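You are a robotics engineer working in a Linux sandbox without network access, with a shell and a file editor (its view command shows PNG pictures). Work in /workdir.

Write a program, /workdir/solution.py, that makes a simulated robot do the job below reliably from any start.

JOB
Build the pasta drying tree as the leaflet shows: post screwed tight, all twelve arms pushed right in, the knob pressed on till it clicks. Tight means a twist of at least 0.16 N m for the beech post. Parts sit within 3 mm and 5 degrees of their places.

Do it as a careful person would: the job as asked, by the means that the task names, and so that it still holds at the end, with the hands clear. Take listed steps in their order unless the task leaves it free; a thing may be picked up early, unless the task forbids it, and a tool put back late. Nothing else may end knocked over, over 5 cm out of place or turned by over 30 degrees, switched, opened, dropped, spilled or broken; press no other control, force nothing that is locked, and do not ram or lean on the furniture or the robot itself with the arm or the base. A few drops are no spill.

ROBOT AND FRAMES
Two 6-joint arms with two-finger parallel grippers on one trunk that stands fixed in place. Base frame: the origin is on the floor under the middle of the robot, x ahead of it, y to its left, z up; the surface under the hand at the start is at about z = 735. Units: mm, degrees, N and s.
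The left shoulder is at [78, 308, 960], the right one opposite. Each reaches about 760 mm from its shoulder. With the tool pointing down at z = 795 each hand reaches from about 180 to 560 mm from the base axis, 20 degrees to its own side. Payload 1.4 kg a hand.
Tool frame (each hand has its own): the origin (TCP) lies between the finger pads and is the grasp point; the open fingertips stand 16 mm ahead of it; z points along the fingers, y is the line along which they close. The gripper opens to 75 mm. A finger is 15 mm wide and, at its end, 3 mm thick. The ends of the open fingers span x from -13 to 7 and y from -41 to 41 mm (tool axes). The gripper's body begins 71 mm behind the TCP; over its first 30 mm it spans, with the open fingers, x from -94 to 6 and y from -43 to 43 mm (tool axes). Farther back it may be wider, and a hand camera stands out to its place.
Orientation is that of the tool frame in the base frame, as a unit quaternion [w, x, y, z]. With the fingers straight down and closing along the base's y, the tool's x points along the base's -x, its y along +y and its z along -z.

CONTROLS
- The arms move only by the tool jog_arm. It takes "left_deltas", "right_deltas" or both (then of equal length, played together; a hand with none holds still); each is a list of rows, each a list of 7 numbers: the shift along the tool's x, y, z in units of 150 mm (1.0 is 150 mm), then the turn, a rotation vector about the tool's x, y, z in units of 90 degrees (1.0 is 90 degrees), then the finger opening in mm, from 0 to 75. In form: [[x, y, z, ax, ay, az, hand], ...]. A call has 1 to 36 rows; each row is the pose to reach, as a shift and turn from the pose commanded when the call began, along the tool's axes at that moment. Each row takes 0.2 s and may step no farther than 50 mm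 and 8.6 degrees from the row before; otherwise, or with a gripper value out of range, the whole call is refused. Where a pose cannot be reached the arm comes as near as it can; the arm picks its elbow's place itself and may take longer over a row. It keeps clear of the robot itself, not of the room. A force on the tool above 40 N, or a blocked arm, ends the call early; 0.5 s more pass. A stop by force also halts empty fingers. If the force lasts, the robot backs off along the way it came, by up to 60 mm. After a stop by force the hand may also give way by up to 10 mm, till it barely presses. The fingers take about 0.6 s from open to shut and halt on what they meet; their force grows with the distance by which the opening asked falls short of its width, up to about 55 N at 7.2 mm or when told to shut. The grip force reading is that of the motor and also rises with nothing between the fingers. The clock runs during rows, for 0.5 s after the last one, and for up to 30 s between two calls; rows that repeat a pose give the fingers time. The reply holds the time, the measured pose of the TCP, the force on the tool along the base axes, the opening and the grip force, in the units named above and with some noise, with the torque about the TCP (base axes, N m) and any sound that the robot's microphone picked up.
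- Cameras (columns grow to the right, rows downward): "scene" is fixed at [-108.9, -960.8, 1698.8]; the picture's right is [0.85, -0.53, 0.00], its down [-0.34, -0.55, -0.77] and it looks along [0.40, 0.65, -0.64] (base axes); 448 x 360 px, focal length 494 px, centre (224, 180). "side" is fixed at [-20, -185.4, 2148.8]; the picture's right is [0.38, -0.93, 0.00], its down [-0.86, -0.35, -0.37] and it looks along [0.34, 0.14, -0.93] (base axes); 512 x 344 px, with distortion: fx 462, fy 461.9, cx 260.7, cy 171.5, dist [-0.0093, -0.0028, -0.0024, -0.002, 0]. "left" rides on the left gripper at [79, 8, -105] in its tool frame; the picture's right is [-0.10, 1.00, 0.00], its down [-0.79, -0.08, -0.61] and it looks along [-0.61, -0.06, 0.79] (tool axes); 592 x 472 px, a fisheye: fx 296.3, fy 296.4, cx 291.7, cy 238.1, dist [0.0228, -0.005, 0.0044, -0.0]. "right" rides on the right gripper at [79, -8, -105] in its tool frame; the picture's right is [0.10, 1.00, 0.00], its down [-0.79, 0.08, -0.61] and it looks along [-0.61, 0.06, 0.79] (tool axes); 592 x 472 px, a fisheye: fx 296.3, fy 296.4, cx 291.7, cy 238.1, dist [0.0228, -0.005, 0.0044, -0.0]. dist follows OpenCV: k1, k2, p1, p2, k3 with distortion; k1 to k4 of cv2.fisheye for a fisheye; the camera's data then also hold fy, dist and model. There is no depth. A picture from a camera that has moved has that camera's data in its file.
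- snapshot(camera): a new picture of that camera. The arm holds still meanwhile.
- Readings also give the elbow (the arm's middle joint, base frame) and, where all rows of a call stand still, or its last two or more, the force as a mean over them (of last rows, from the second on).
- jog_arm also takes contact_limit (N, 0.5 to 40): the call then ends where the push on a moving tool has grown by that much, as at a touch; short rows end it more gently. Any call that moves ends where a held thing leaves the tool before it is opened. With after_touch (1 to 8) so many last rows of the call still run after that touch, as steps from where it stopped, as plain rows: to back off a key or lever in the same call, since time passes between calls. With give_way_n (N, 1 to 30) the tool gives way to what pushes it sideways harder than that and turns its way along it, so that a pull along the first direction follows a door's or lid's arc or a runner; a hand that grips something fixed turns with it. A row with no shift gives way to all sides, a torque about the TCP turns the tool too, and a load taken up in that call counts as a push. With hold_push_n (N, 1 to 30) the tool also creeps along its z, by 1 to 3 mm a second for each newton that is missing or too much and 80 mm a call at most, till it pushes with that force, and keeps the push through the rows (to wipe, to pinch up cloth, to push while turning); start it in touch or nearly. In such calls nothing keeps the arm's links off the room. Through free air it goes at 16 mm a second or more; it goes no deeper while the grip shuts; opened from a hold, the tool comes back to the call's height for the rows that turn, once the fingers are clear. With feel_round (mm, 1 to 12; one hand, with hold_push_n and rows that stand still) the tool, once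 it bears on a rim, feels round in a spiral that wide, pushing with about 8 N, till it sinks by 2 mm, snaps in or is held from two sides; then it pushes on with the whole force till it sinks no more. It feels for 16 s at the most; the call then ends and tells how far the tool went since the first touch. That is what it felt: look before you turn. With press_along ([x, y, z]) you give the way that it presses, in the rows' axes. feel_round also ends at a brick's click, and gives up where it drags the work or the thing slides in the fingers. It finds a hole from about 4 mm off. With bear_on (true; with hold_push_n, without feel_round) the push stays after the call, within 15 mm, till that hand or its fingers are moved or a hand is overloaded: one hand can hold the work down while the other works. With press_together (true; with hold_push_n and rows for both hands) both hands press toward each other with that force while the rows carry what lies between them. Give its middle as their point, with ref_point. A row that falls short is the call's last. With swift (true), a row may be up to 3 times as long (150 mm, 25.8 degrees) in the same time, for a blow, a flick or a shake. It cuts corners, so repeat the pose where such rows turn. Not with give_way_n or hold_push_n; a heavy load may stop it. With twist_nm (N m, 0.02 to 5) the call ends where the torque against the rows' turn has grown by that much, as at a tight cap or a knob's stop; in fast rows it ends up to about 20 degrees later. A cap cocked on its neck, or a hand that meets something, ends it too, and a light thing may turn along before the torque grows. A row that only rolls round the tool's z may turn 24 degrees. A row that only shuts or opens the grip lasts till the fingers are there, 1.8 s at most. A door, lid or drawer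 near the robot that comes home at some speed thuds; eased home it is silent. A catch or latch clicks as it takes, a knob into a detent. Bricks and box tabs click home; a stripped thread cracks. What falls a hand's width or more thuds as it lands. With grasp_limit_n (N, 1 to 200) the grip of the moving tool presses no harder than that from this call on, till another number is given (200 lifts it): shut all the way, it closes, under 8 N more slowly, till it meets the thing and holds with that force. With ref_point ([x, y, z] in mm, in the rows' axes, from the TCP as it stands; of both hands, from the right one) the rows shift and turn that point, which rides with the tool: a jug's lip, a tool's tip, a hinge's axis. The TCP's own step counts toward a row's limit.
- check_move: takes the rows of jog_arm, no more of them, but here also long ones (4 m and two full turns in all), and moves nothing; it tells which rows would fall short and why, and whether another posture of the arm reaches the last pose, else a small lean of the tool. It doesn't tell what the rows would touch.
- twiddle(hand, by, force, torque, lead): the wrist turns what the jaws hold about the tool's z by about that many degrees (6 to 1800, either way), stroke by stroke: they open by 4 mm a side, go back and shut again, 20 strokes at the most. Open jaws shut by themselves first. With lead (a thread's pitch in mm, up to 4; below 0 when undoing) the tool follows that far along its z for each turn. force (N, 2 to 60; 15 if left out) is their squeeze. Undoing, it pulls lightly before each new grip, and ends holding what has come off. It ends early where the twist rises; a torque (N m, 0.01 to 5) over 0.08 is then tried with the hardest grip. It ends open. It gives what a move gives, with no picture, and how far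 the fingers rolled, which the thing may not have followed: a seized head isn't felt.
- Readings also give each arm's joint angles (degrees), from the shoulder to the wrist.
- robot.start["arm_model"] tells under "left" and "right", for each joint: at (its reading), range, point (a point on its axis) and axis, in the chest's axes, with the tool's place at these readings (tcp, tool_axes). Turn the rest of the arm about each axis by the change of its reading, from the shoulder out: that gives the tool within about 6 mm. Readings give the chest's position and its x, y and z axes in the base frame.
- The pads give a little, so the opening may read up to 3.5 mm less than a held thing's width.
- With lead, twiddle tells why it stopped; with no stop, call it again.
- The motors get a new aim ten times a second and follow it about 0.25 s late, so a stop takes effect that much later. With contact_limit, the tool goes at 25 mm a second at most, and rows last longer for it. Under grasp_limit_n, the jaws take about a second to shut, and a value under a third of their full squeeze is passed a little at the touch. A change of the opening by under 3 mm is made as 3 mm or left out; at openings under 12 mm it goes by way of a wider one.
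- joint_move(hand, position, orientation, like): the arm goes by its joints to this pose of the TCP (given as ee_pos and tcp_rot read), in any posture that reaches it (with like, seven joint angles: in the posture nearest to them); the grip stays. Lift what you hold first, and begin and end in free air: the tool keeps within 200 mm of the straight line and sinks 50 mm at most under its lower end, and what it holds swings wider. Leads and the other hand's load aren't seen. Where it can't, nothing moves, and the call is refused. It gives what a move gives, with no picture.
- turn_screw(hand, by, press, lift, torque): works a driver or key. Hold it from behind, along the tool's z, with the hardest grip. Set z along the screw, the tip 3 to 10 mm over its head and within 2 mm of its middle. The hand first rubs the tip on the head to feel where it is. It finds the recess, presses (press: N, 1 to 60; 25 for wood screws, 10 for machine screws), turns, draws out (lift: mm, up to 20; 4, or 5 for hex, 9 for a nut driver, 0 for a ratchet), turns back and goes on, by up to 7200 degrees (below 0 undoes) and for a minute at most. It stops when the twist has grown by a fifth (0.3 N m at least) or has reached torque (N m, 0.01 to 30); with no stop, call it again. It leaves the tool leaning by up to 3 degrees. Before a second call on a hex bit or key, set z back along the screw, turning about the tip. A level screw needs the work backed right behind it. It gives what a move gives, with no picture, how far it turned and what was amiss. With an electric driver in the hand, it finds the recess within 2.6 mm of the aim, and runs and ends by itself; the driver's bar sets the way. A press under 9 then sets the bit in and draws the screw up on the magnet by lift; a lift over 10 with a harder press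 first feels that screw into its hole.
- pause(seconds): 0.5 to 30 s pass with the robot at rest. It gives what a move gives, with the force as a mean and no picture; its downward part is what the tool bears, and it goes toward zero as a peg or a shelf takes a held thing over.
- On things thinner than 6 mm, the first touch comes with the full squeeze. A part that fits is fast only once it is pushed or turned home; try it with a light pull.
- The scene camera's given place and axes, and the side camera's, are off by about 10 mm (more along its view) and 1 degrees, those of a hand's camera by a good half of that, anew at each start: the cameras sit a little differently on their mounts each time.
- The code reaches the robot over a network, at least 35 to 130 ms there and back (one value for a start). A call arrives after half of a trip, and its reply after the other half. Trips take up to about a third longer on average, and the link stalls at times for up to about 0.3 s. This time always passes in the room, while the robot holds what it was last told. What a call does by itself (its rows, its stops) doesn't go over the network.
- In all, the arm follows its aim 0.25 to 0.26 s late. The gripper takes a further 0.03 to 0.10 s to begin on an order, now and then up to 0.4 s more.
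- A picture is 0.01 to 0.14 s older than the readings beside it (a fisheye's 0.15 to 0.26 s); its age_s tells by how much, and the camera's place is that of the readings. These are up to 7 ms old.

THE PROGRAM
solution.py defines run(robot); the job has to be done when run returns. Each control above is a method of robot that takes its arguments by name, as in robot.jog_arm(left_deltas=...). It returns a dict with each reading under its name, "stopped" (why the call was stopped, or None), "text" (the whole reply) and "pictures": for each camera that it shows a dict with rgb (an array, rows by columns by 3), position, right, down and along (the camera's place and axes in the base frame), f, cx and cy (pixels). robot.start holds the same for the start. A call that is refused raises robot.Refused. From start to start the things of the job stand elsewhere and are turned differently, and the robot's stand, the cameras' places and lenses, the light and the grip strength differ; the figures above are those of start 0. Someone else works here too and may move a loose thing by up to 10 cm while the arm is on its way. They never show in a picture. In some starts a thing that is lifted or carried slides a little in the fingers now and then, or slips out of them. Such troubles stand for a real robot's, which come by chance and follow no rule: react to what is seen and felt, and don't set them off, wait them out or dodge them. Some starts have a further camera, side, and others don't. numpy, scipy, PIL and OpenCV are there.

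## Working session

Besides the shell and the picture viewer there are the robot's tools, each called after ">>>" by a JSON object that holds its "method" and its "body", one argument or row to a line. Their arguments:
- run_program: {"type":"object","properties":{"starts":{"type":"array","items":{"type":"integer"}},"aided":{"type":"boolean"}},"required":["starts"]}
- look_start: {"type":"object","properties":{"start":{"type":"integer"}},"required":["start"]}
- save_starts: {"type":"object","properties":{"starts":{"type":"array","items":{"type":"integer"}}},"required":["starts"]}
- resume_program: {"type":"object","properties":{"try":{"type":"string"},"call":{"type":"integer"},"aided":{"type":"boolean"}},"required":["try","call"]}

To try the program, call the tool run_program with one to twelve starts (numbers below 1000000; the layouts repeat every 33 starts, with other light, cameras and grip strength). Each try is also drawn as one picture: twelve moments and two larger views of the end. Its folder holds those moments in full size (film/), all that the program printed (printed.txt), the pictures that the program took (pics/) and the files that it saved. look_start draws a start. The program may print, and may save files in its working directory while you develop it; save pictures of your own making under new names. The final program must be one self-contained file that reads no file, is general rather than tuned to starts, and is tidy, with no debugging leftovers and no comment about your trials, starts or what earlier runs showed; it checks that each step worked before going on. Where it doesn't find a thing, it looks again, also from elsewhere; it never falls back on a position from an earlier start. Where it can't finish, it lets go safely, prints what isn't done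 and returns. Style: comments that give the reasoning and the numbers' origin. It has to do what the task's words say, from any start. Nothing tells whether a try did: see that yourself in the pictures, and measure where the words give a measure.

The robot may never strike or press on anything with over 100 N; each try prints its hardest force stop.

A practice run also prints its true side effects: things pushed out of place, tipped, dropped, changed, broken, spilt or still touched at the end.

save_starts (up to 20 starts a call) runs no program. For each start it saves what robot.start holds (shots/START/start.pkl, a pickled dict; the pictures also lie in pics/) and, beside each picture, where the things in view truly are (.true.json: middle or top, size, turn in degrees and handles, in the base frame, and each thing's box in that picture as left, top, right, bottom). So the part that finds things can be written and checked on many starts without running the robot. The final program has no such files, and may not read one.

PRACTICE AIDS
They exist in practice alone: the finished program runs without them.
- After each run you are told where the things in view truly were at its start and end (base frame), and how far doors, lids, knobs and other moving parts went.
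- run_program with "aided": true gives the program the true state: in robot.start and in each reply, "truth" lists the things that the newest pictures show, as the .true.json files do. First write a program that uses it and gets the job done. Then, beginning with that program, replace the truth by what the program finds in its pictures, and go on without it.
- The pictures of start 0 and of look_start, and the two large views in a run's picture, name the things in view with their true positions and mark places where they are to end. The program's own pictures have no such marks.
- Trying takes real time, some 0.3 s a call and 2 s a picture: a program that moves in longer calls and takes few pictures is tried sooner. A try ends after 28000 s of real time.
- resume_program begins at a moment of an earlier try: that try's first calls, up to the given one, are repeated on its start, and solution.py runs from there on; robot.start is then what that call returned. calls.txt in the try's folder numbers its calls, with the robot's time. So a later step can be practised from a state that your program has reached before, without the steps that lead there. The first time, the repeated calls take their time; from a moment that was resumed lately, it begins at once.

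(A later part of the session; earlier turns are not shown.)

```bash
cd /workdir; cat > t_col.py <<'E'
import pickle,numpy as np,json,glob,cv2
from geo import *
from scipy.spatial.transform import Rotation as Rot
np.set_printoptions(precision=3,suppress=True,linewidth=200)
for h in ('left','right'):
    M=[]
    for s in range(33):
        st=pickle.load(open(f'shots/{s}/start.pkl','rb'))
        w=st[h+'_tcp_rot']; Rt=Rot.from_quat(w[1:]+w[:1]).as_matrix(); c=st['pictures'][h]
        M.append(np.r_[Rt.T@(c['position']-np.array(st[h+'_ee_pos'])),Rt.T@c['right'],Rt.T@c['along'],c['f'],c['cx'],c['cy']])
    print(np.mean(M,0).round(4).tolist(),np.std(M,0))
tiles=[]
for d in sorted(glob.glob('runs/007_*')):
  for h in ('left','right'):
    H=np.zeros((200,200)); out=[]
    for f in sorted(glob.glob(d+f'/pics/*_{h}.png'))[1:]:
        im,c=load(f[:-4]); g=np.stack(np.meshgrid(np.arange(330,600,6.),np.arange(-500,500,6.),[735.]),-1).reshape(-1,3); uv=c.proj(g).round().astype(int)
        uv=uv[(uv>10).all(1)&(uv<[580,330]).all(1)]
        L=np.log(cv2.GaussianBlur(im.astype(np.float32),(0,0),0.8)+4); ch=np.dstack([L[...,0]-L[...,1],L[...,2]-L[...,1],L[...,1]])
        v=ch[uv[:,1],uv[:,0]]; v=v[v[:,0]<np.percentile(v[:,0],40)]; ref=np.median(v,0); out.append(ref)
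        x=(ch-ref)[uv[:,1],uv[:,0]]; H+=np.histogram2d(x[:,1],x[:,0],200,[[-1,1],[-.3,1.9]])[0]
    print(d[8:],h,np.mean(out,0).round(2),np.std(out,0).round(2))
    t=(np.log1p(H)*60).clip(0,255).astype(np.uint8); t[100,::2]=90; t[::2,[27,27+45,27+91,27+136]]=90; t[[50,150],::4]=90; tiles.append(t)
Image.fromarray(np.vstack([np.hstack(tiles[i:i+6]) for i in range(0,24,6)])).save('v/a.png')
E
python3 t_col.py
```

```text
[79.1817, 7.8034, -105.2284, -0.0975, 0.9952, -0.0, -0.609, -0.0597, 0.7909, 296.3, 291.7, 238.1] [0.523 0.544 0.33  0.002 0.    0.001 0.001 0.002 0.001 0.    0.    0.   ]
[79.0278, -7.7488, -103.8874, 0.0972, 0.9953, 0.0001, -0.6089, 0.0594, 0.791, 296.3, 291.7, 238.1] [0.786 0.72  0.412 0.001 0.    0.001 0.001 0.001 0.001 0.    0.    0.   ]
_start1 left [-0.24 -0.2   4.7 ] [0.01 0.   0.07]
_start1 right [-0.2  -0.22  4.68] [0.01 0.   0.04]
_start10 left [-0.21 -0.17  4.55] [0.01 0.   0.03]
_start10 right [-0.24 -0.19  4.52] [0.01 0.   0.03]
_start14 left [-0.21 -0.23  4.46] [0.01 0.   0.04]
_start14 right [-0.23 -0.24  4.52] [0.01 0.01 0.01]
_start15 left [-0.23 -0.19  4.63] [0.02 0.01 0.08]
_start15 right [-0.27 -0.17  4.22] [0.02 0.   0.04]
_start22 left [-0.28 -0.16  4.7 ] [0.03 0.01 0.06]
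_start22 right [-0.27 -0.16  4.67] [0.02 0.   0.05]
_start28 left [-0.29 -0.14  4.78] [0.01 0.   0.05]
_start28 right [-0.25 -0.15  4.74] [0.01 0.   0.03]
_start29 left [-0.2  -0.22  4.69] [0.02 0.01 0.09]
_start29 right [-0.12 -0.29  4.85] [0.02 0.   0.1 ]
_start3 left [-0.22 -0.25  4.65] [0.01 0.01 0.04]
_start3 right [-0.14 -0.3   4.67] [0.01 0.   0.1 ]
_start32 left [-0.24 -0.18  4.85] [0.02 0.   0.09]
_start32 right [-0.23 -0.22  4.62] [0.01 0.   0.06]
_start5 left [-0.22 -0.17  4.66] [0.01 0.   0.11]
_start5 right [-0.36 -0.13  4.7 ] [0.02 0.01 0.09]
_start8 left [-0.25 -0.12  4.52] [0.   0.   0.06]
_start8 right [-0.26 -0.13  4.72] [0.01 0.01 0.07]
_start9 left [-0.27 -0.13  4.56] [0.02 0.   0.08]
_start9 right [-0.27 -0.15  4.44] [0.01 0.   0.03]
```

View /workdir/v/a.png

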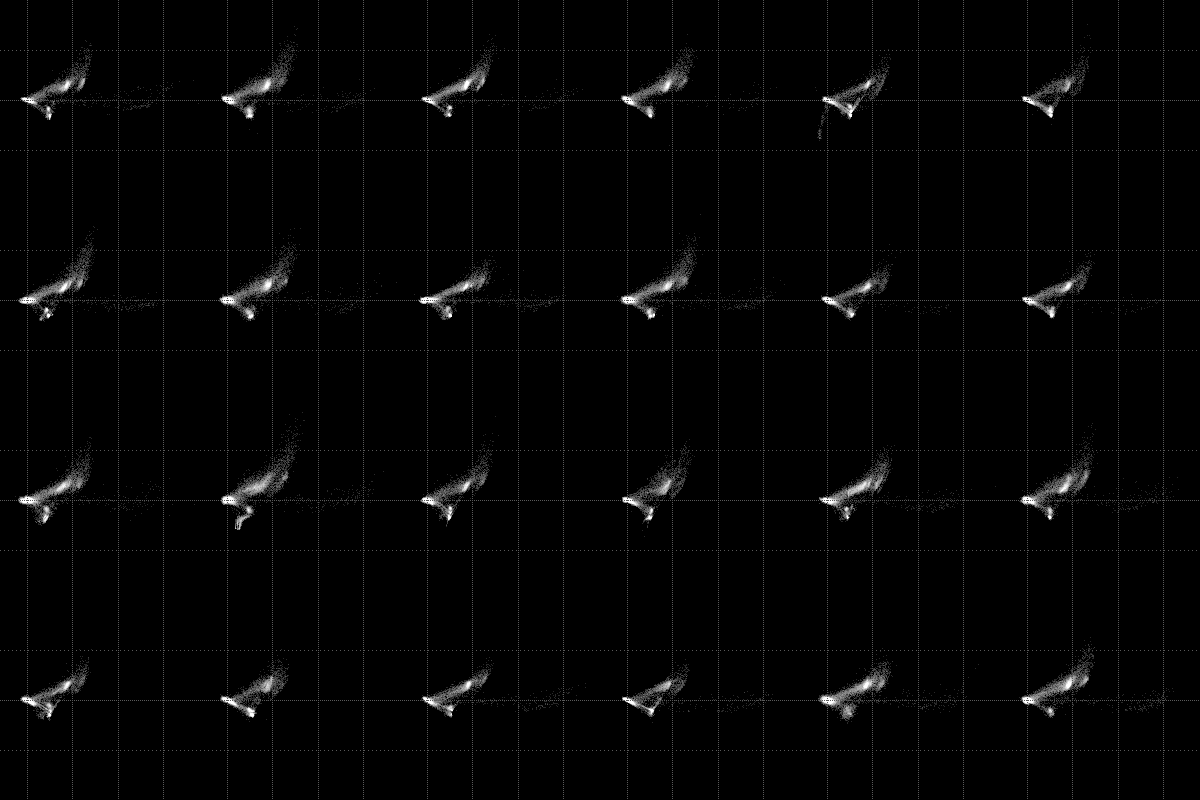

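```bash
cd /workdir; cat > t_fing.py <<'E'
import pickle,numpy as np,json,glob,cv2
from vis0 import *
np.set_printoptions(precision=2,suppress=True,linewidth=200)
# mount from steady readings
for h in ('left','right'):
    M=[]
    for d in sorted(glob.glob('runs/007_*')):
        L=[json.loads(l) for l in open(d+'/calls.jsonl')]; fs=sorted(glob.glob(d+f'/pics/*_{h}.png'))[1:]
        for r,f in zip([l['r'] for l in L if l['name']=='jog_arm'],fs):
            c=json.load(open(f[:-4]+'.json')); w=r[h+'_tcp_rot']; Rt=Rot.from_quat(w[1:]+w[:1]).as_matrix()
            M.append(np.r_[Rt.T@(np.array(c['position'])-r[h+'_ee_pos']),Rt.T@c['right']*100,Rt.T@c['along']*100])
    print(np.mean(M,0),np.std(M,0))
def toolcam(h,c):
    s=1 if h=='left' else -1
    c.p=np.array([79,8.*s,-104.6]); r=unit([-.0973*s,.9953,0]); a=np.array([-.609,-.0596*s,.791]); a=unit(a-r*(a@r)); c.R=np.c_[r,np.cross(a,r),a]; return c
tiles=[]
for h in ('left','right'):
    acc=[]
    for s in range(33):
        im,c=load(f'shots/{s}/pics/000_{h}'); toolcam(h,c); acc.append(im.astype(np.float32))
    m=np.median(acc,0); m=(255*(m/255)**.55).astype(np.uint8); v=cv2.resize(m[170:400,100:500],None,fx=3.5,fy=3.5,interpolation=cv2.INTER_CUBIC)
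    for sg in (1,-1):
        for P,col in (([[7,37.5,z] for z in range(-70,17,2)],(255,0,0)),([[x,37.5,16] for x in range(-8,8,2)],(0,0,255)),([[-8-t,37.5,16-t] for t in range(0,88,2)],(255,255,0)),([[7,40.5+t*.3,16-t] for t in range(0,88,2)],(0,255,255))):
            for q in (c.proj(np.array(P)*[1,sg,1])-[100,170]+.5)*3.5: cv2.circle(v,tuple(q.round().astype(int)),1,col,-1)
    tiles.append(v)
Image.fromarray(np.vstack(tiles)).save('v/a.png')
E
python3 t_fing.py
```

```text
[  79.12    7.87 -105.22   -9.79   99.52    0.02  -60.91   -6.01   79.08] [0.55 0.57 0.24 0.14 0.01 0.13 0.09 0.15 0.07]
[  79.18   -7.78 -103.84    9.67   99.53   -0.01  -60.92    5.92   79.08] [0.64 0.62 0.31 0.12 0.01 0.12 0.09 0.13 0.07]
```

View /workdir/v/a.png

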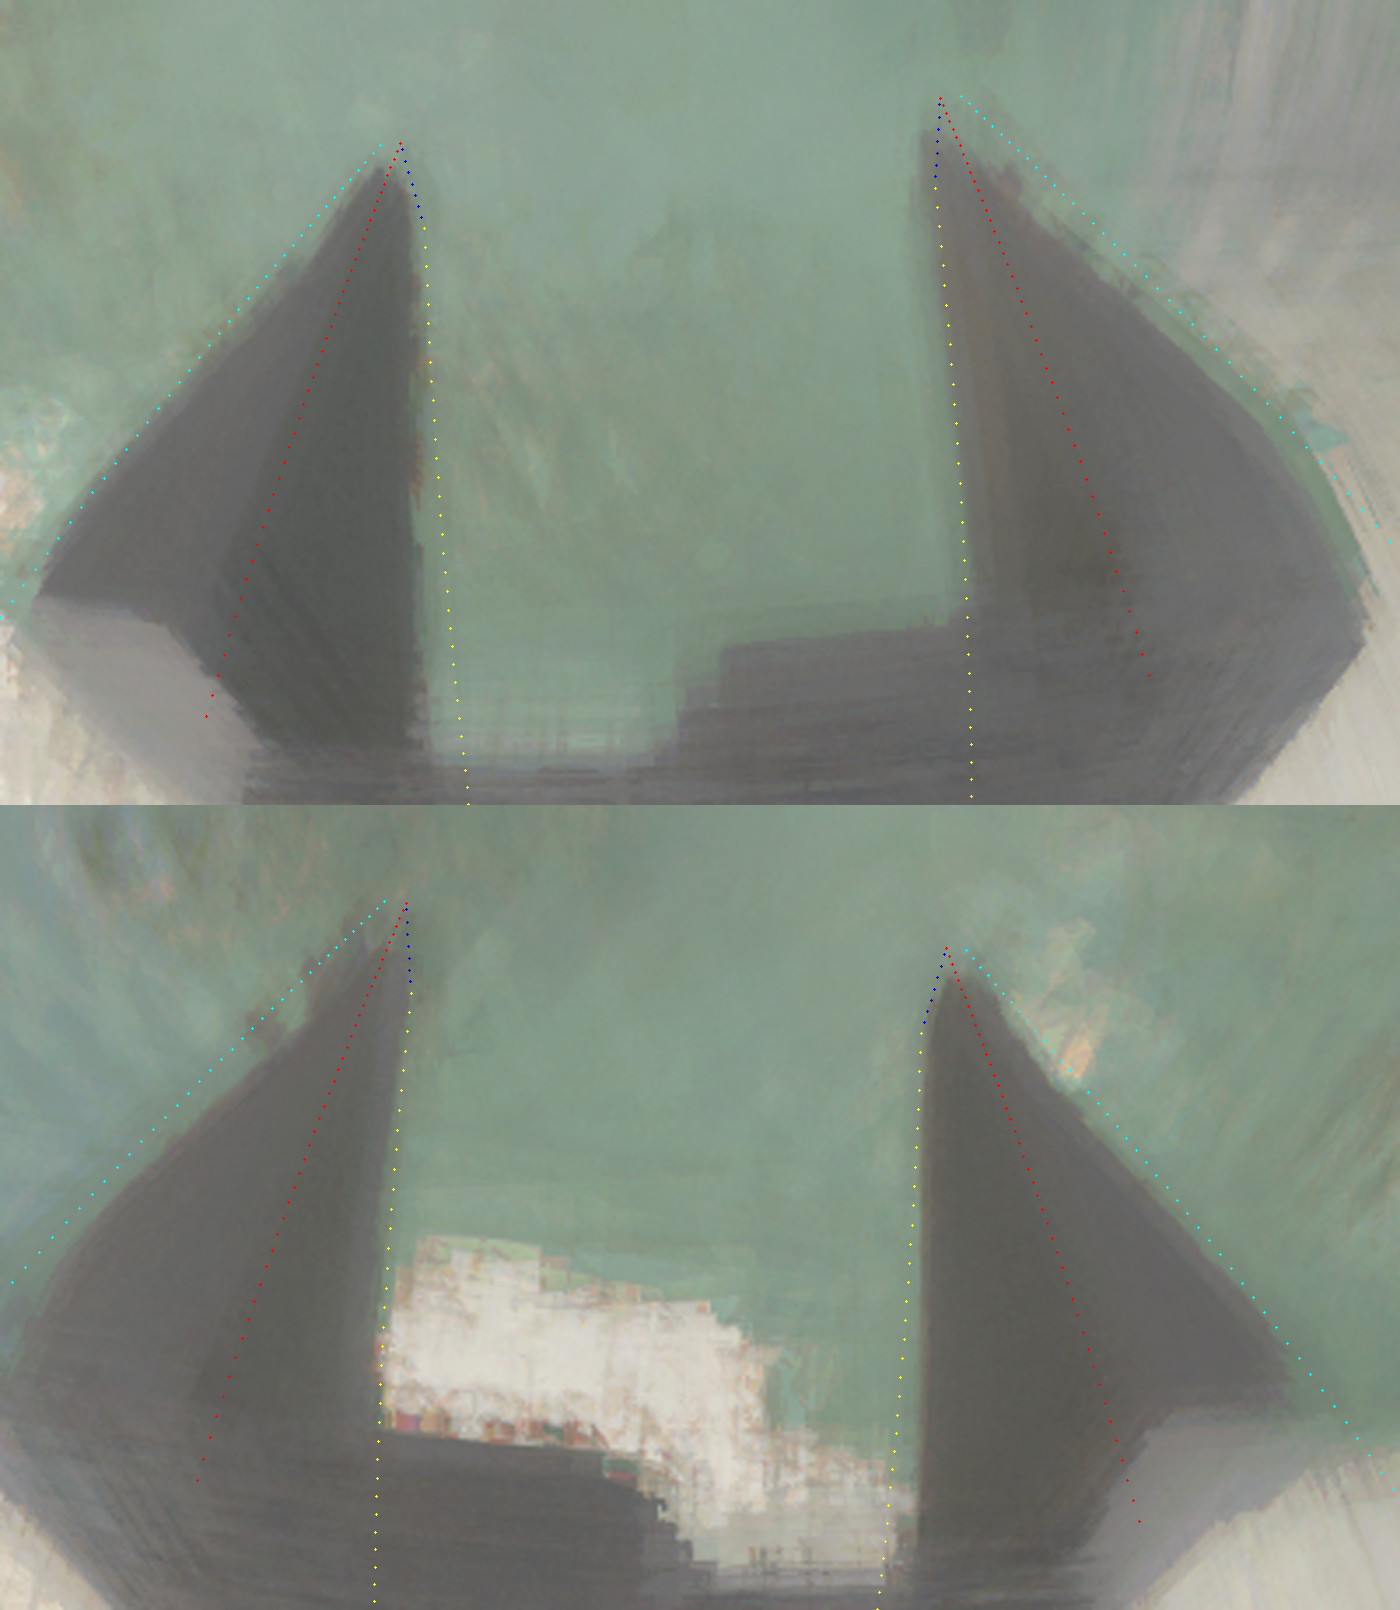

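```bash
cd /workdir; cat > t_fing2.py <<'E'
import pickle,numpy as np,json,glob,cv2
from vis0 import *
from scipy.optimize import least_squares
from scipy.sparse import lil_matrix
np.set_printoptions(precision=2,suppress=True,linewidth=200)
for d in sorted(glob.glob('runs/007_*'))[:3]:
    h='left'; L=[json.loads(l) for l in open(d+'/calls.jsonl')]; fs=sorted(glob.glob(d+f'/pics/*_{h}.png'))
    M=[]
    for r,f in zip([l['r'] for l in L if l['name'] in('start','jog_arm')],fs):
        c=json.load(open(f[:-4]+'.json')); w=r[h+'_tcp_rot']; Rt=Rot.from_quat(w[1:]+w[:1]).as_matrix()
        M.append(Rt.T@(np.array(c['position'])-r[h+'_ee_pos']))
    print(np.array(M).round(1).tolist())
def toolcam(h,c,x=np.zeros(6)):
    s=1 if h=='left' else -1
    r=unit([-.0973*s,.9953,0]); a=np.array([-.609,-.0596*s,.791]); a=unit(a-r*(a@r)); R=np.c_[r,np.cross(a,r),a]
    c.p=np.array([79.1,7.8*s,-104.5])+R@x[:3]; c.R=R@rotv(np.radians(x[3:])); return c
# shape: inner edge nodes in the plane y=37.5 ; outer edge nodes in the plane x=X0
IN=np.array([[4,16],[-3,16],[-10,15],[-16,9],[-26,0],[-37,-11],[-50,-24],[-65,-39],[-80,-54.]])
OUT=np.array([[40.3,15],[42,9],[44,2],[47,-7],[50,-17],[54,-28],[57,-39],[60,-50.]])
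def model(sh):
    a=IN+sh[:9,None]*np.array([[0,1],[0,1],[-.4,.9]]+[[-.7,.7]]*6); b=OUT+sh[9:17,None]*[1,0]; P=[];T=[];N=[]
    for sg in(1,-1):
        for C,n in((np.c_[a[:,0],np.full(9,37.5),a[:,1]],[0,-1,0]),(np.c_[np.full(8,4.5),b],[0,1,0])):
            C=C*[1,sg,1]
            for t in(.17,.5,.83): P.append(C[:-1]+t*np.diff(C,axis=0)); T.append(unit(np.diff(C,axis=0))); N.append(np.tile(np.array(n)*sg,(len(C)-1,1)))
        P.append([[4.5,38.8*sg,16+sh[17]]]); T.append([[0,1,0]]); N.append([[1,0,1]])
    return np.vstack(P),np.vstack(N).astype(float),np.vstack(T).astype(float)
D=[]
for s in range(33):
    for h in('left','right'):
        im,c=load(f'shots/{s}/pics/000_{h}'); D.append(dict(h=h,c=c,G=-im[...,1].astype(np.float32),im=im,x=np.zeros(6)))
sh=np.zeros(18); P,N,T=model(sh)
for d in D:
    c=toolcam(d['h'],d['c']); uv,n=normals(c,P,N,T); G=cv2.GaussianBlur(np.maximum(d['G'],-90),(0,0),1.5); best=-1e9
    for z in np.arange(-20,21,2.5):
        for y in np.arange(-9,9.1,1.5):
            X=np.arange(-9,9.1,1.5); u=c.proj(P[None]-np.c_[X,X*0+y,X*0+z][:,None]@c.R.T); sc=(samp(G,u-3*n)-samp(G,u+3*n)).clip(-20,30).sum(1)
            if sc.max()>best: best=sc.max(); d['x']=np.r_[X[sc.argmax()],y,z,0,0,0]
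for it,rng in enumerate([6,4,3,2,2]):
    P,N,T=model(sh)
    for d in D:
        c=toolcam(d['h'],d['c'],d['x']); uv,n=normals(c,P,N,T); off,ok=edges(d['G'],uv,n,rng,4); d['e']=uv+off[:,None]*n; d['n']=n; d['ok']=ok&(samp(d['G'],d['e']+3*n)>-150)
    def res(v):
        P=model(v[:18])[0]; o=[]
        for i,d in enumerate(D):
            x=v[18+6*i:24+6*i]; r=((d['e']-toolcam(d['h'],d['c'],x).proj(P))*d['n']).sum(1)*d['ok']; o+=[np.sign(r)*np.sqrt(np.log1p((r/.5)**2)),x/[3,3,7,.6,.6,.6]]
        return np.concatenate(o+[v[:18]/5])
    m=len(P)+6; S=lil_matrix((m*len(D)+18,18+6*len(D))); S[:,:18]=1
    for i in range(len(D)): S[m*i:m*i+m,18+6*i:24+6*i]=1
    v=np.r_[sh,np.concatenate([d['x'] for d in D])]
    from scipy.optimize._numdiff import approx_derivative
    for k in range(4):
        J=approx_derivative(res,v,method='2-point',abs_step=1e-3,sparsity=S.tocsr()).toarray(); v=v-np.linalg.solve(J.T@J+1e-3*np.eye(len(v)),J.T@res(v))*.8
    sh=v[:18]
    for i,d in enumerate(D): d['x']=v[18+6*i:24+6*i]
    X=v[18:].reshape(-1,6); P=model(sh)[0]
    r=np.concatenate([((d['e']-toolcam(d['h'],d['c'],d['x']).proj(P))*d['n']).sum(1)[d['ok']] for d in D])
    print(it,len(r),np.median(abs(r)).round(2),X[0::2].mean(0),X[1::2].mean(0),X.std(0))
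print(sh); print((IN+sh[:9,None]*np.array([[0,1],[0,1],[-.4,.9]]+[[-.7,.7]]*6)).round(1).tolist(),(OUT+sh[9:17,None]*[1,0]).round(1).tolist(),16+sh[17]); print(abs(X).max(0))
t=[]
for d in D[:4]:
    v=cv2.resize((255*(d['im'][180:380,120:480]/255)**.55).astype(np.uint8),None,fx=2.2,fy=2.2,interpolation=cv2.INTER_CUBIC)
    for q in (toolcam(d['h'],d['c'],d['x']).proj(P)-[120,180]+.5)*2.2: cv2.circle(v,tuple(q.astype(int)),1,(255,0,0),-1)
    t.append(v)
Image.fromarray(np.vstack([np.hstack(t[:2]),np.hstack(t[2:])])).save('v/a.png')
E
time python3 t_fing2.py
```

```text
[[78.9, 8.8, -105.5], [78.8, 8.6, -105.4], [78.5, 8.0, -105.2], [79.2, 8.4, -105.0], [80.0, 8.2, -105.2]]
[[78.9, 7.2, -105.3], [79.1, 7.2, -105.1], [79.7, 7.2, -105.0], [78.6, 7.3, -104.9], [78.9, 7.6, -105.0]]
[[79.3, 8.2, -105.1], [79.4, 8.4, -105.0], [78.3, 6.7, -105.1], [79.4, 8.3, -105.1], [79.6, 8.2, -105.4]]
0 4194 0.19 [ 1.76 -0.56  6.12  0.29 -0.02  0.17] [-1.19 -1.    5.27  0.23  0.25 -0.07] [3.54 2.98 6.78 0.44 0.3  0.3 ]
1 4071 0.14 [ 1.76 -0.29  5.18  0.28 -0.03  0.13] [-1.31 -0.71  4.3   0.21  0.3  -0.04] [3.49 3.04 6.8  0.35 0.3  0.34]
2 4096 0.13 [ 1.84 -0.09  4.68  0.29 -0.06  0.13] [-1.34 -0.61  3.85  0.18  0.32 -0.04] [3.55 3.07 6.81 0.34 0.31 0.35]
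3 4070 0.13 [ 1.82 -0.05  4.57  0.27 -0.05  0.13] [-1.29 -0.55  3.73  0.17  0.3  -0.03] [3.52 3.06 6.81 0.35 0.3  0.35]
4 4070 0.13 [ 1.81 -0.03  4.55  0.27 -0.05  0.12] [-1.29 -0.52  3.72  0.17  0.3  -0.03] [3.52 3.06 6.81 0.35 0.3  0.35]
[  4.24   5.24   2.66   1.44  -1.3   -4.76  -8.26 -10.8   -6.56   0.2   -0.48  -1.22  -2.72  -1.67  -1.11   0.46   1.79 -41.22]
[[4.0, 20.2], [-3.0, 21.2], [-11.1, 17.4], [-17.0, 10.0], [-25.1, -0.9], [-33.7, -14.3], [-44.2, -29.8], [-57.4, -46.6], [-75.4, -58.6]] [[40.5, 15.0], [41.5, 9.0], [42.8, 2.0], [44.3, -7.0], [48.3, -17.0], [52.9, -28.0], [57.5, -39.0], [61.8, -50.0]] -25.22321911852582
[ 9.74  7.52 16.37  0.98  0.77  0.87]
real	0m6.497s
user	0m8.871s
sys	0m0.219s
```

View /workdir/v/a.png

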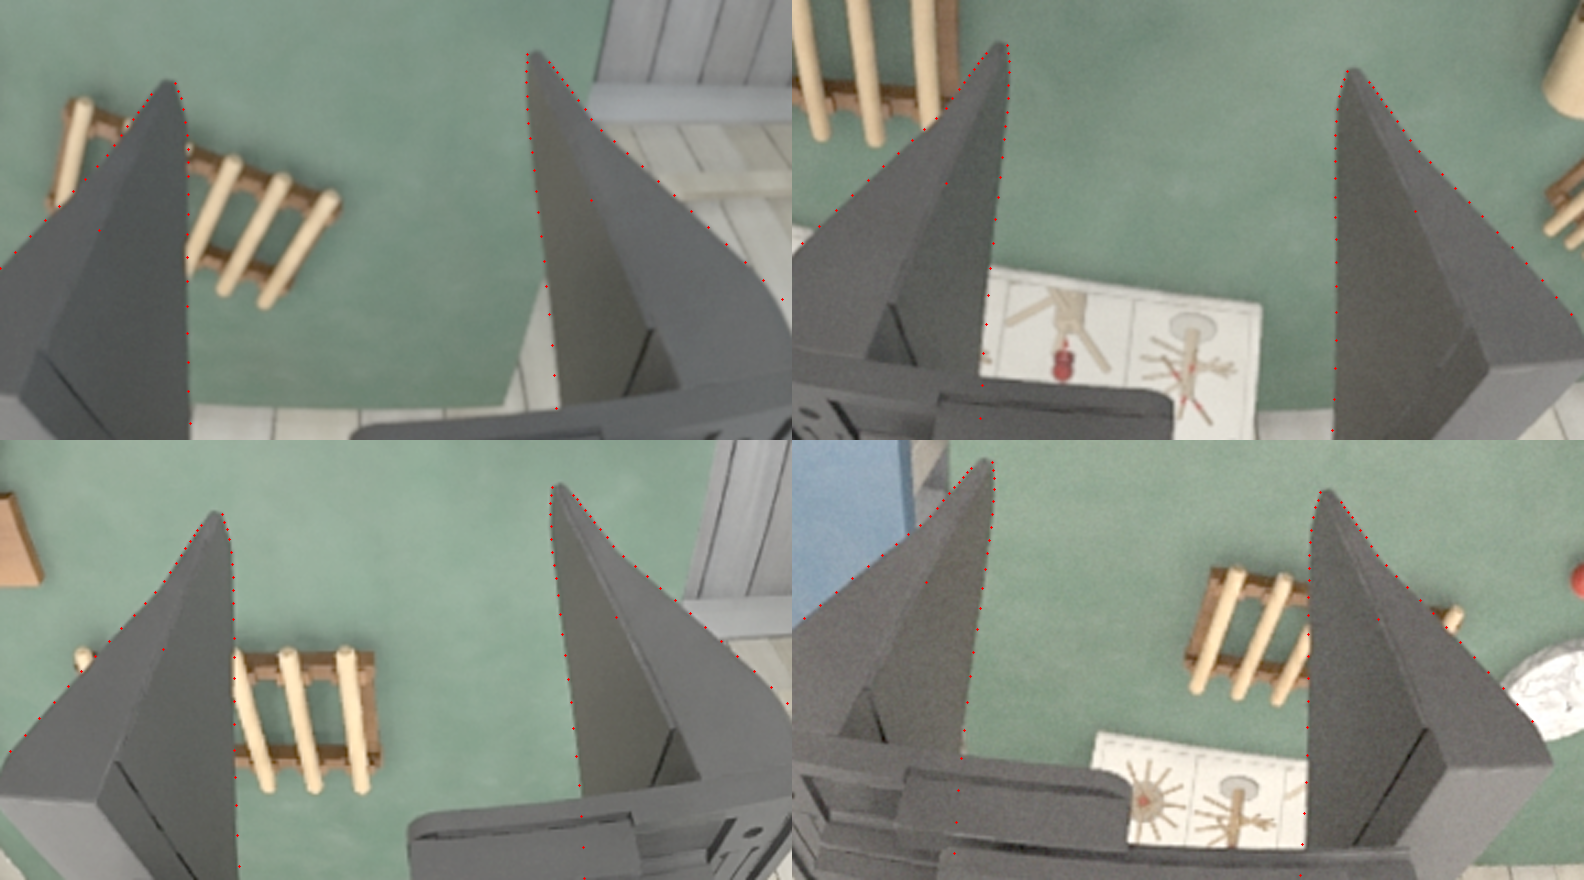

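```bash
cd /workdir; python3 - <<'E'
s=open('t_fing2.py').read()
a=s.index('IN=np.array'); b=s.index('D=[]')
s=s[:a]+'''IN=np.array([[3.,37.5,17],[-4,37.5,17],[-12,37.5,13],[-24,37.5,1],[-40,37.5,-15],[-60,37.5,-35]])
OUT=np.array([[4.,40,15],[4,41.6,8],[4,43.3,0],[4,44.5,-7],[4,48,-16],[4,54,-30],[4,59,-43]])
TIP=np.array([[4,38.8,17.]])
N0=np.vstack([IN,OUT,TIP]); NS=N0.size
def model(sh):
    Q=N0+sh.reshape(-1,3); P=[];T=[];N=[]
    for sg in(1,-1):
        for C,n in((Q[:6],[0,-1,0]),(Q[6:13],[0,1,0])):
            C=C*[1,sg,1]
            for t in(.17,.5,.83): P.append(C[:-1]+t*np.diff(C,axis=0)); T.append(unit(np.diff(C,axis=0))); N.append(np.tile(np.array(n)*sg,(len(C)-1,1)))
        P.append(Q[13:]*[1,sg,1]); T.append([[0,1,0]]); N.append([[1,0,1]])
    return np.vstack(P),np.vstack(N).astype(float),np.vstack(T).astype(float)
'''+s[b:]
s=s.replace('sh=np.zeros(18)','sh=np.zeros(NS)').replace('v[:18]/5','v[:18]/3').replace('18+6','NS+6').replace('24+6','NS+6+6').replace('[:18]','[:NS]').replace('[18:]','[NS:]').replace(':18]',':NS]').replace('len(D)+18','len(D)+NS')
s=s.replace('x/[3,3,7,.6,.6,.6]]','x/[3,3,7,.5,.5,.5]]').replace('[6,4,3,2,2]','[6,5,4,3,3,2,2]')
a=s.index('print(sh);'); b=s.index('t=[]')
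s=s[:a]+'print((N0+sh.reshape(-1,3)).round(1).tolist()); print(abs(X).max(0))\n'+s[b:]
s=s[:s.index('for d in sorted(glob')]+s[s.index('def toolcam'):]
open('t_fing3.py','w').write(s)
E
python3 t_fing3.py
```

```text
0 3330 0.1 [1.09 0.3  1.7  0.08 0.21 0.04] [-0.56 -0.3   1.   -0.03  0.04  0.01] [3.15 3.04 6.83 0.31 0.23 0.32]
1 3345 0.09 [1.05 0.37 1.43 0.08 0.23 0.05] [-0.61 -0.2   0.72 -0.04  0.06 -0.  ] [3.16 2.97 6.89 0.33 0.24 0.34]
2 3338 0.09 [1.05 0.41 1.36 0.07 0.22 0.04] [-0.57 -0.15  0.68 -0.03  0.04  0.01] [3.16 3.01 6.89 0.33 0.24 0.33]
3 3359 0.09 [1.05 0.43 1.33 0.07 0.23 0.04] [-0.58 -0.14  0.66 -0.04  0.05  0.01] [3.14 3.01 6.88 0.33 0.24 0.34]
4 3360 0.09 [1.05 0.42 1.33 0.07 0.22 0.03] [-0.57 -0.14  0.66 -0.04  0.05  0.02] [3.15 3.01 6.88 0.33 0.24 0.33]
5 3358 0.09 [1.06 0.43 1.33 0.07 0.22 0.03] [-0.58 -0.15  0.66 -0.04  0.05  0.01] [3.13 3.01 6.88 0.33 0.24 0.34]
6 3356 0.09 [1.06 0.43 1.33 0.07 0.22 0.03] [-0.58 -0.15  0.66 -0.04  0.05  0.01] [3.13 3.02 6.88 0.33 0.24 0.34]
[[2.9, 37.4, 17.6], [-6.4, 37.5, 17.8], [-11.7, 37.6, 12.2], [-19.6, 37.6, 3.1], [-37.6, 38.8, -17.2], [-56.4, 40.1, -38.0], [4.9, 40.6, 15.1], [4.9, 41.8, 8.0], [4.9, 43.2, -0.2], [5.2, 44.8, -9.7], [5.4, 47.2, -16.2], [5.7, 52.9, -30.6], [5.9, 58.0, -43.5], [5.0, 38.8, 17.3]]
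[ 8.98  6.71 13.53  0.91  0.8   0.83]
```

```bash
cd /workdir; cat > t_knob.py <<'E'
from cal0 import *
T=[]
for f in sorted(glob.glob('runs/00[457]_*/pics/*_right.png')):
    im=np.array(Image.open(f).convert('RGB')); L=np.log(im+4.); m=((L[...,0]-L[...,1])>0.75).astype(np.uint8)
    n,lab,st,ce=cv2.connectedComponentsWithStats(m)
    if n>1:
        i=1+st[1:,4].argmax(); x,y=ce[i].astype(int)
        if 50<x<540 and 45<y<420: T.append((st[i,4],f,im[y-45:y+45,x-45:x+45]))
T.sort(key=lambda t:-t[0]); print([(t[0],t[1][5:]) for t in T[:3]])
V=[cv2.resize((255*(t[2]/255)**.7).astype(np.uint8),None,fx=3,fy=3,interpolation=cv2.INTER_CUBIC) for t in T[:15]]
Image.fromarray(np.vstack([np.hstack(V[i:i+5]) for i in (0,5,10)])).save('v/a.png')
E
python3 t_knob.py
```

```text
[(np.int32(5015), '005_start0/pics/074_right.png'), (np.int32(5015), '005_start0/pics/076_right.png'), (np.int32(4800), '004_start0/pics/013_right.png')]
```

View /workdir/v/a.png

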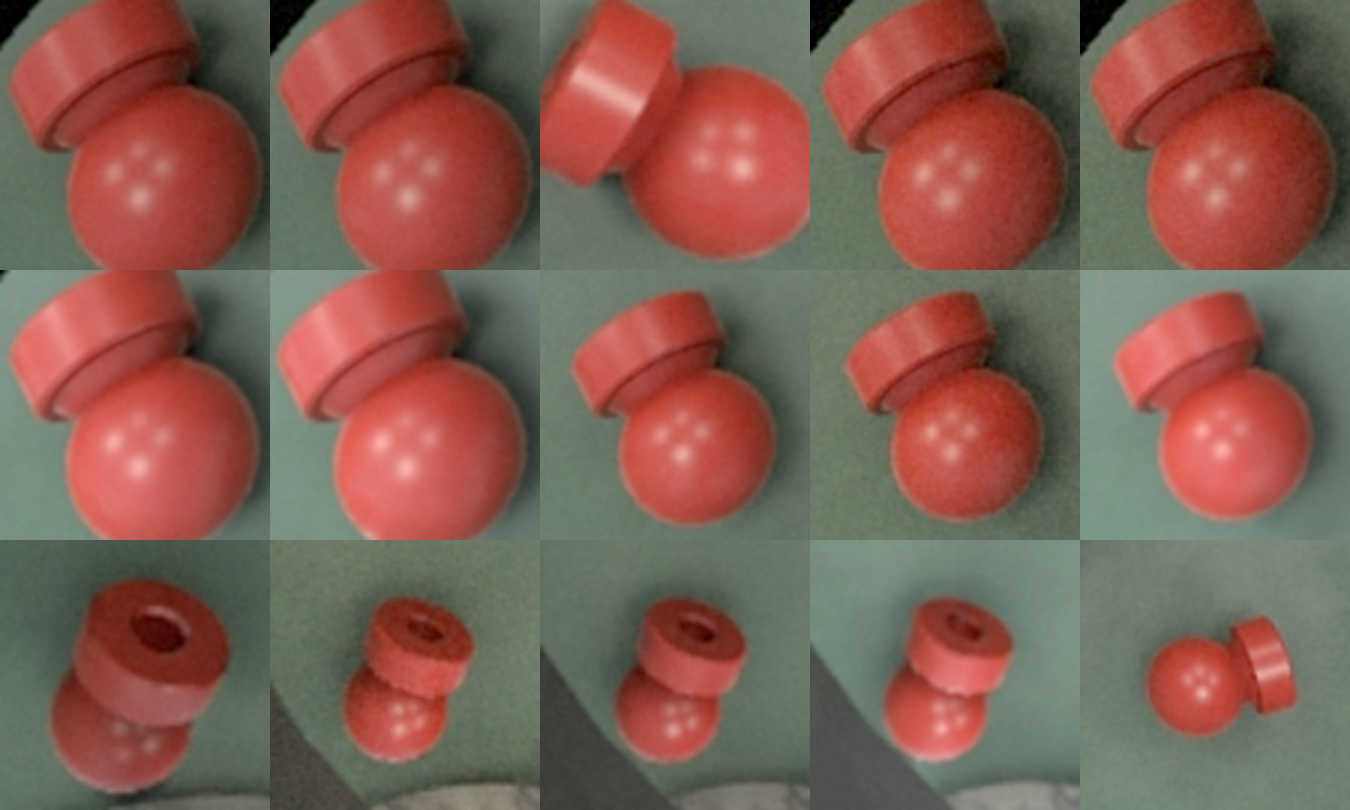

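```bash
mkdir -p /workdir/src && cd /workdir && cat > src/p1_base.py <<'E'
"""Builds the pasta drying tree: post onto the foot, twelve arms level by level, then the knob.

The arms' readings are off by several degrees, so everything is measured with the hand cameras.
One Kalman filter holds the errors of both arms and the poses of the parts; each picture updates
it through the outlines of the parts' known shapes. Moves are planned in true space and turned
into the readings that get there. Units: mm, degrees, N.
"""
from collections import namedtuple

import cv2
import numpy as np
from scipy.spatial.transform import Rotation

# Sizes of the kit, as the hand cameras measure them.
TABLE = 735.0                                   # height of the table top (task text)
FOOT_R, FOOT_H, STUD_H = 75.0, 20.0, 15.0
POST_R, POST_H, SPIGOT_R, SPIGOT_H = 22.0, 240.0, 5.0, 10.0
HOLE_Z = 100.0 + 24.0 * np.arange(6)            # six levels of two opposite holes ...
HOLE_TURN = 30.0                                # ... each turned this much from the one below
HOLE_DEPTH = 18.0
DOWEL_R, DOWEL_L = 6.0, 150.0
RACK_PITCH, RACK_H = 38.0, 22.0                 # the arms lie half sunk in their racks
BALL_R, BALL_Z, COLLAR_R, COLLAR_H = 16.0, 29.0, 15.0, 12.0

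X, Y, Z = np.eye(3)
RAD = np.pi / 180


class GiveUp(Exception):
    """A step could not be completed; the message says which."""


# ---------------------------------------------------------------- geometry

def norm(v):
    return np.linalg.norm(v, axis=-1)


def unit(v):
    v = np.asarray(v, float)
    return v / (norm(v)[..., None] + 1e-12)


def dot(a, b):
    return (a * b).sum(-1)


def wrap(angle, period=360.0):
    return (angle + period / 2) % period - period / 2


def ramp(value, zero, one):
    return np.clip((value - zero) / (one - zero), 0, 1)


def heading(angle):
    """Level unit vector(s) at this azimuth."""
    a = np.asarray(angle) * RAD
    return np.stack([np.cos(a), np.sin(a), 0 * a], -1)


def azimuth(v):
    return np.arctan2(v[..., 1], v[..., 0]) / RAD


def between(a, b):
    return np.arccos(np.clip(dot(unit(a), unit(b)), -1, 1)) / RAD


def spin(axis, angle):
    """Rotation matrices about coordinate axis 0, 1 or 2."""
    a = np.asarray(angle, float) * RAD
    i, j = (axis + 1) % 3, (axis + 2) % 3
    R = np.zeros(a.shape + (3, 3))
    R[..., axis, axis] = 1
    R[..., i, i] = R[..., j, j] = np.cos(a)
    R[..., j, i], R[..., i, j] = np.sin(a), -np.sin(a)
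    return R


def rot(vector):
    return cv2.Rodrigues(np.asarray(vector, float) * RAD)[0]


def rotvec(R):
    return Rotation.from_matrix(R).as_rotvec() / RAD


def frame(R=np.eye(3), p=(0, 0, 0)):
    R, p = np.asarray(R, float), np.asarray(p, float)
    T = np.zeros(np.broadcast_shapes(R.shape[:-2], p.shape[:-1]) + (4, 4))
    T[..., :3, :3], T[..., :3, 3], T[..., 3, 3] = R, p, 1
    return T


def along(z, p=(0, 0, 0), x=Z):
    """Frame at p with this z axis, its x axis as near to x as can be."""
    z = unit(z)
    y = np.cross(z, x)
    y = unit(y if norm(y) > 1e-3 else np.cross(z, np.roll(x, 1)))
    return frame(np.column_stack([np.cross(y, z), y, z]), p)


def place(T):
    return T[..., :3, 3]


def inv(T):
    return np.linalg.inv(T)


def carry(T, points):
    return np.asarray(points) @ np.swapaxes(T[..., :3, :3], -1, -2) + (
        place(T) if T.ndim == 2 else place(T)[..., None, :])


def shifted(T, by):
    return frame(T[..., :3, :3], place(T) + by)


def nudged(T, twist):
    """T shifted by twist[:3] and turned about its own origin by twist[3:]."""
    return frame(rot(twist[3:6]) @ T[:3, :3], place(T) + twist[:3])


def swung(T, centre, vector):
    """T turned about a point."""
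    return frame(rot(vector), centre) @ shifted(T, -np.asarray(centre))


def gap(A, B):
    """The twist that nudges A to B."""
    return np.r_[place(B) - place(A), rotvec(B[:3, :3] @ A[:3, :3].T)]


def to_segment(points, a, b):
    t = np.clip((points - a) @ (b - a) / (dot(b - a, b - a) + 1e-9), 0, 1)
    return norm(points - a - t[..., None] * (b - a))


# ---------------------------------------------------------------- arm model

# Link sizes and joint ranges from robot.start["arm_model"]; the two arms are mirror images.
SHOULDER = np.array([60.0, 300.0, 960.0])       # on the first (upright) axis, level with the second
SHOULDER_OUT, UPPER_ARM, WRIST_LINK = 20.0, 264.0, 74.0
FOREARM = np.array([245.0, 0.0, 60.0])
WRIST = np.array([-44.0, 0.0, -166.3])          # where the last two axes cross, in the tool frame
LOWEST = np.array([-148.0, -88, 2, -88, 2, -118])
HIGHEST = np.array([173.0, 118, 175, 88, 178, 118])
TOOL_DOWN = np.diag([-1.0, 1, -1])


def chain(side, q):
    """Tool pose, a point on each joint axis and the axes; side is +1 (left) or -1 (right)."""
    q = np.asarray(q, float)
    yaw = spin(2, -side * q[..., 0])
    upper, fore, link = (yaw @ spin(1, a) for a in
                         (q[..., 1], q[..., 1] + q[..., 2] - 90, q[..., 1:4].sum(-1) - 180))
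    hand = link @ spin(0, side * (q[..., 4] - 90))
    R = hand @ spin(2, side * q[..., 5]) @ TOOL_DOWN
    base = SHOULDER * [1, side, 1] + 0 * yaw[..., 0]
    shoulder = base + SHOULDER_OUT * yaw[..., 0]
    elbow = shoulder + UPPER_ARM * upper[..., 2]
    knuckle = elbow + fore @ FOREARM
    wrist = knuckle - WRIST_LINK * link[..., 2]
    points = np.stack([base, shoulder, elbow, knuckle, wrist, wrist], -2)
    axes = np.stack([-side * yaw[..., 2]] + 3 * [yaw[..., 1]]
                    + [side * link[..., 0], side * hand[..., 2]], -2)
    return frame(R, wrist - R @ WRIST), points, axes


def joints_for(side, T):
    """Inverse of chain. Out of reach, the elbow angle comes out far beyond its range."""
    wrist = place(T) + T[..., :3, :3] @ WRIST - SHOULDER * [1, side, 1]
    yaw = azimuth(wrist)
    M = spin(2, -yaw) @ T[..., :3, :3] @ TOOL_DOWN
    pitch = np.arctan2(M[..., 0, 2], M[..., 2, 2])
    out = norm(wrist[..., :2]) - SHOULDER_OUT + WRIST_LINK * np.sin(pitch)
    up = wrist[..., 2] + WRIST_LINK * np.cos(pitch)
    fore = norm(FOREARM)
    cosine = (out ** 2 + up ** 2 - UPPER_ARM ** 2 - fore ** 2) / (2 * UPPER_ARM * fore)
    bend = np.arccos(np.clip(cosine, -1, 1))
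    lean = np.arctan2(out, up) - np.arctan2(fore * np.sin(bend), UPPER_ARM + fore * np.cos(bend))
    j2, j3 = lean / RAD, (bend + np.arctan2(FOREARM[2], FOREARM[0])) / RAD
    return np.stack([-side * yaw, j2, np.where(cosine > 1, -90, j3), wrap(pitch / RAD + 180 - j2 - j3),
                     90 - side * np.arcsin(np.clip(M[..., 1, 2], -1, 1)) / RAD,
                     side * np.arctan2(M[..., 1, 0], M[..., 1, 1]) / RAD], -1)


def leeway(q):
    """Degrees left to the nearest joint stop. The elbow is straight at 14, so it counts from 20."""
    return np.minimum(np.minimum(q - LOWEST, HIGHEST - q).min(-1), q[..., 2] - 20)


def weight_torques(tool, points, axes):
    """Gravity's torque (N m) at the joints, from rough link masses; the links sag by it."""
    masses = [(1.3, points[1:3].mean(0), 2), (1.0, points[2:4].mean(0), 3),
              (0.45, 0.3 * points[3] + 0.7 * points[4], 4), (0.4, points[5], 5),
              (0.7, carry(tool, [-35, 0, -85]), 6)]
    return sum(dot(axes, np.cross(at - points, -9.81e-3 * kg * Z)) * (np.arange(6) < carried_by)
               for kg, at, carried_by in masses)
E
cat > t_kin.py <<'E'
exec(open('src/p1_base.py').read())
import json,glob
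np.set_printoptions(precision=2,suppress=True,linewidth=200)
E=[];Q=[]
for f in glob.glob('runs/005_*/log.json'):
    for l in json.load(open(f)):
        h=l['cam']; s=1 if h=='left' else -1; r=l['read']; w=r[h+'_tcp_rot']; T=frame(Rotation.from_quat(w[1:]+w[:1]).as_matrix(),r[h+'_ee_pos']); q=np.array(r[h+'_joint angles'])[[0,1,3,4,5,6]]
        E.append(gap(chain(s,q)[0],T)); Q.append(joints_for(s,T)-q)
print(np.mean(E,0),np.std(E,0),np.mean(Q,0),np.std(Q,0))
q=np.random.uniform([-40,-20,30,-80,10,-110],[60,80,150,80,170,110],(1000,6)); print(np.median(abs(joints_for(-1,chain(-1,q)[0])-q).max(1)))
import cal1
q=np.array([10,20,80,50,60,30.]); print(cal1.grav(cal1.K['right'],q),weight_torques(*chain(-1,q)))
E
python3 t_kin.py
```

```text
[-0.01  0.   -0.01 -0.    0.01 -0.01] [0.21 0.24 0.26 0.05 0.07 0.06] [ 0.    0.01 -0.01  0.01  0.   -0.01] [0.04 0.06 0.08 0.08 0.06 0.07]
2.842170943040401e-14
[ 0.    8.76  5.93  0.87  0.32 -0.04] [ 0.    8.6   5.76  0.7   0.26 -0.04]
```

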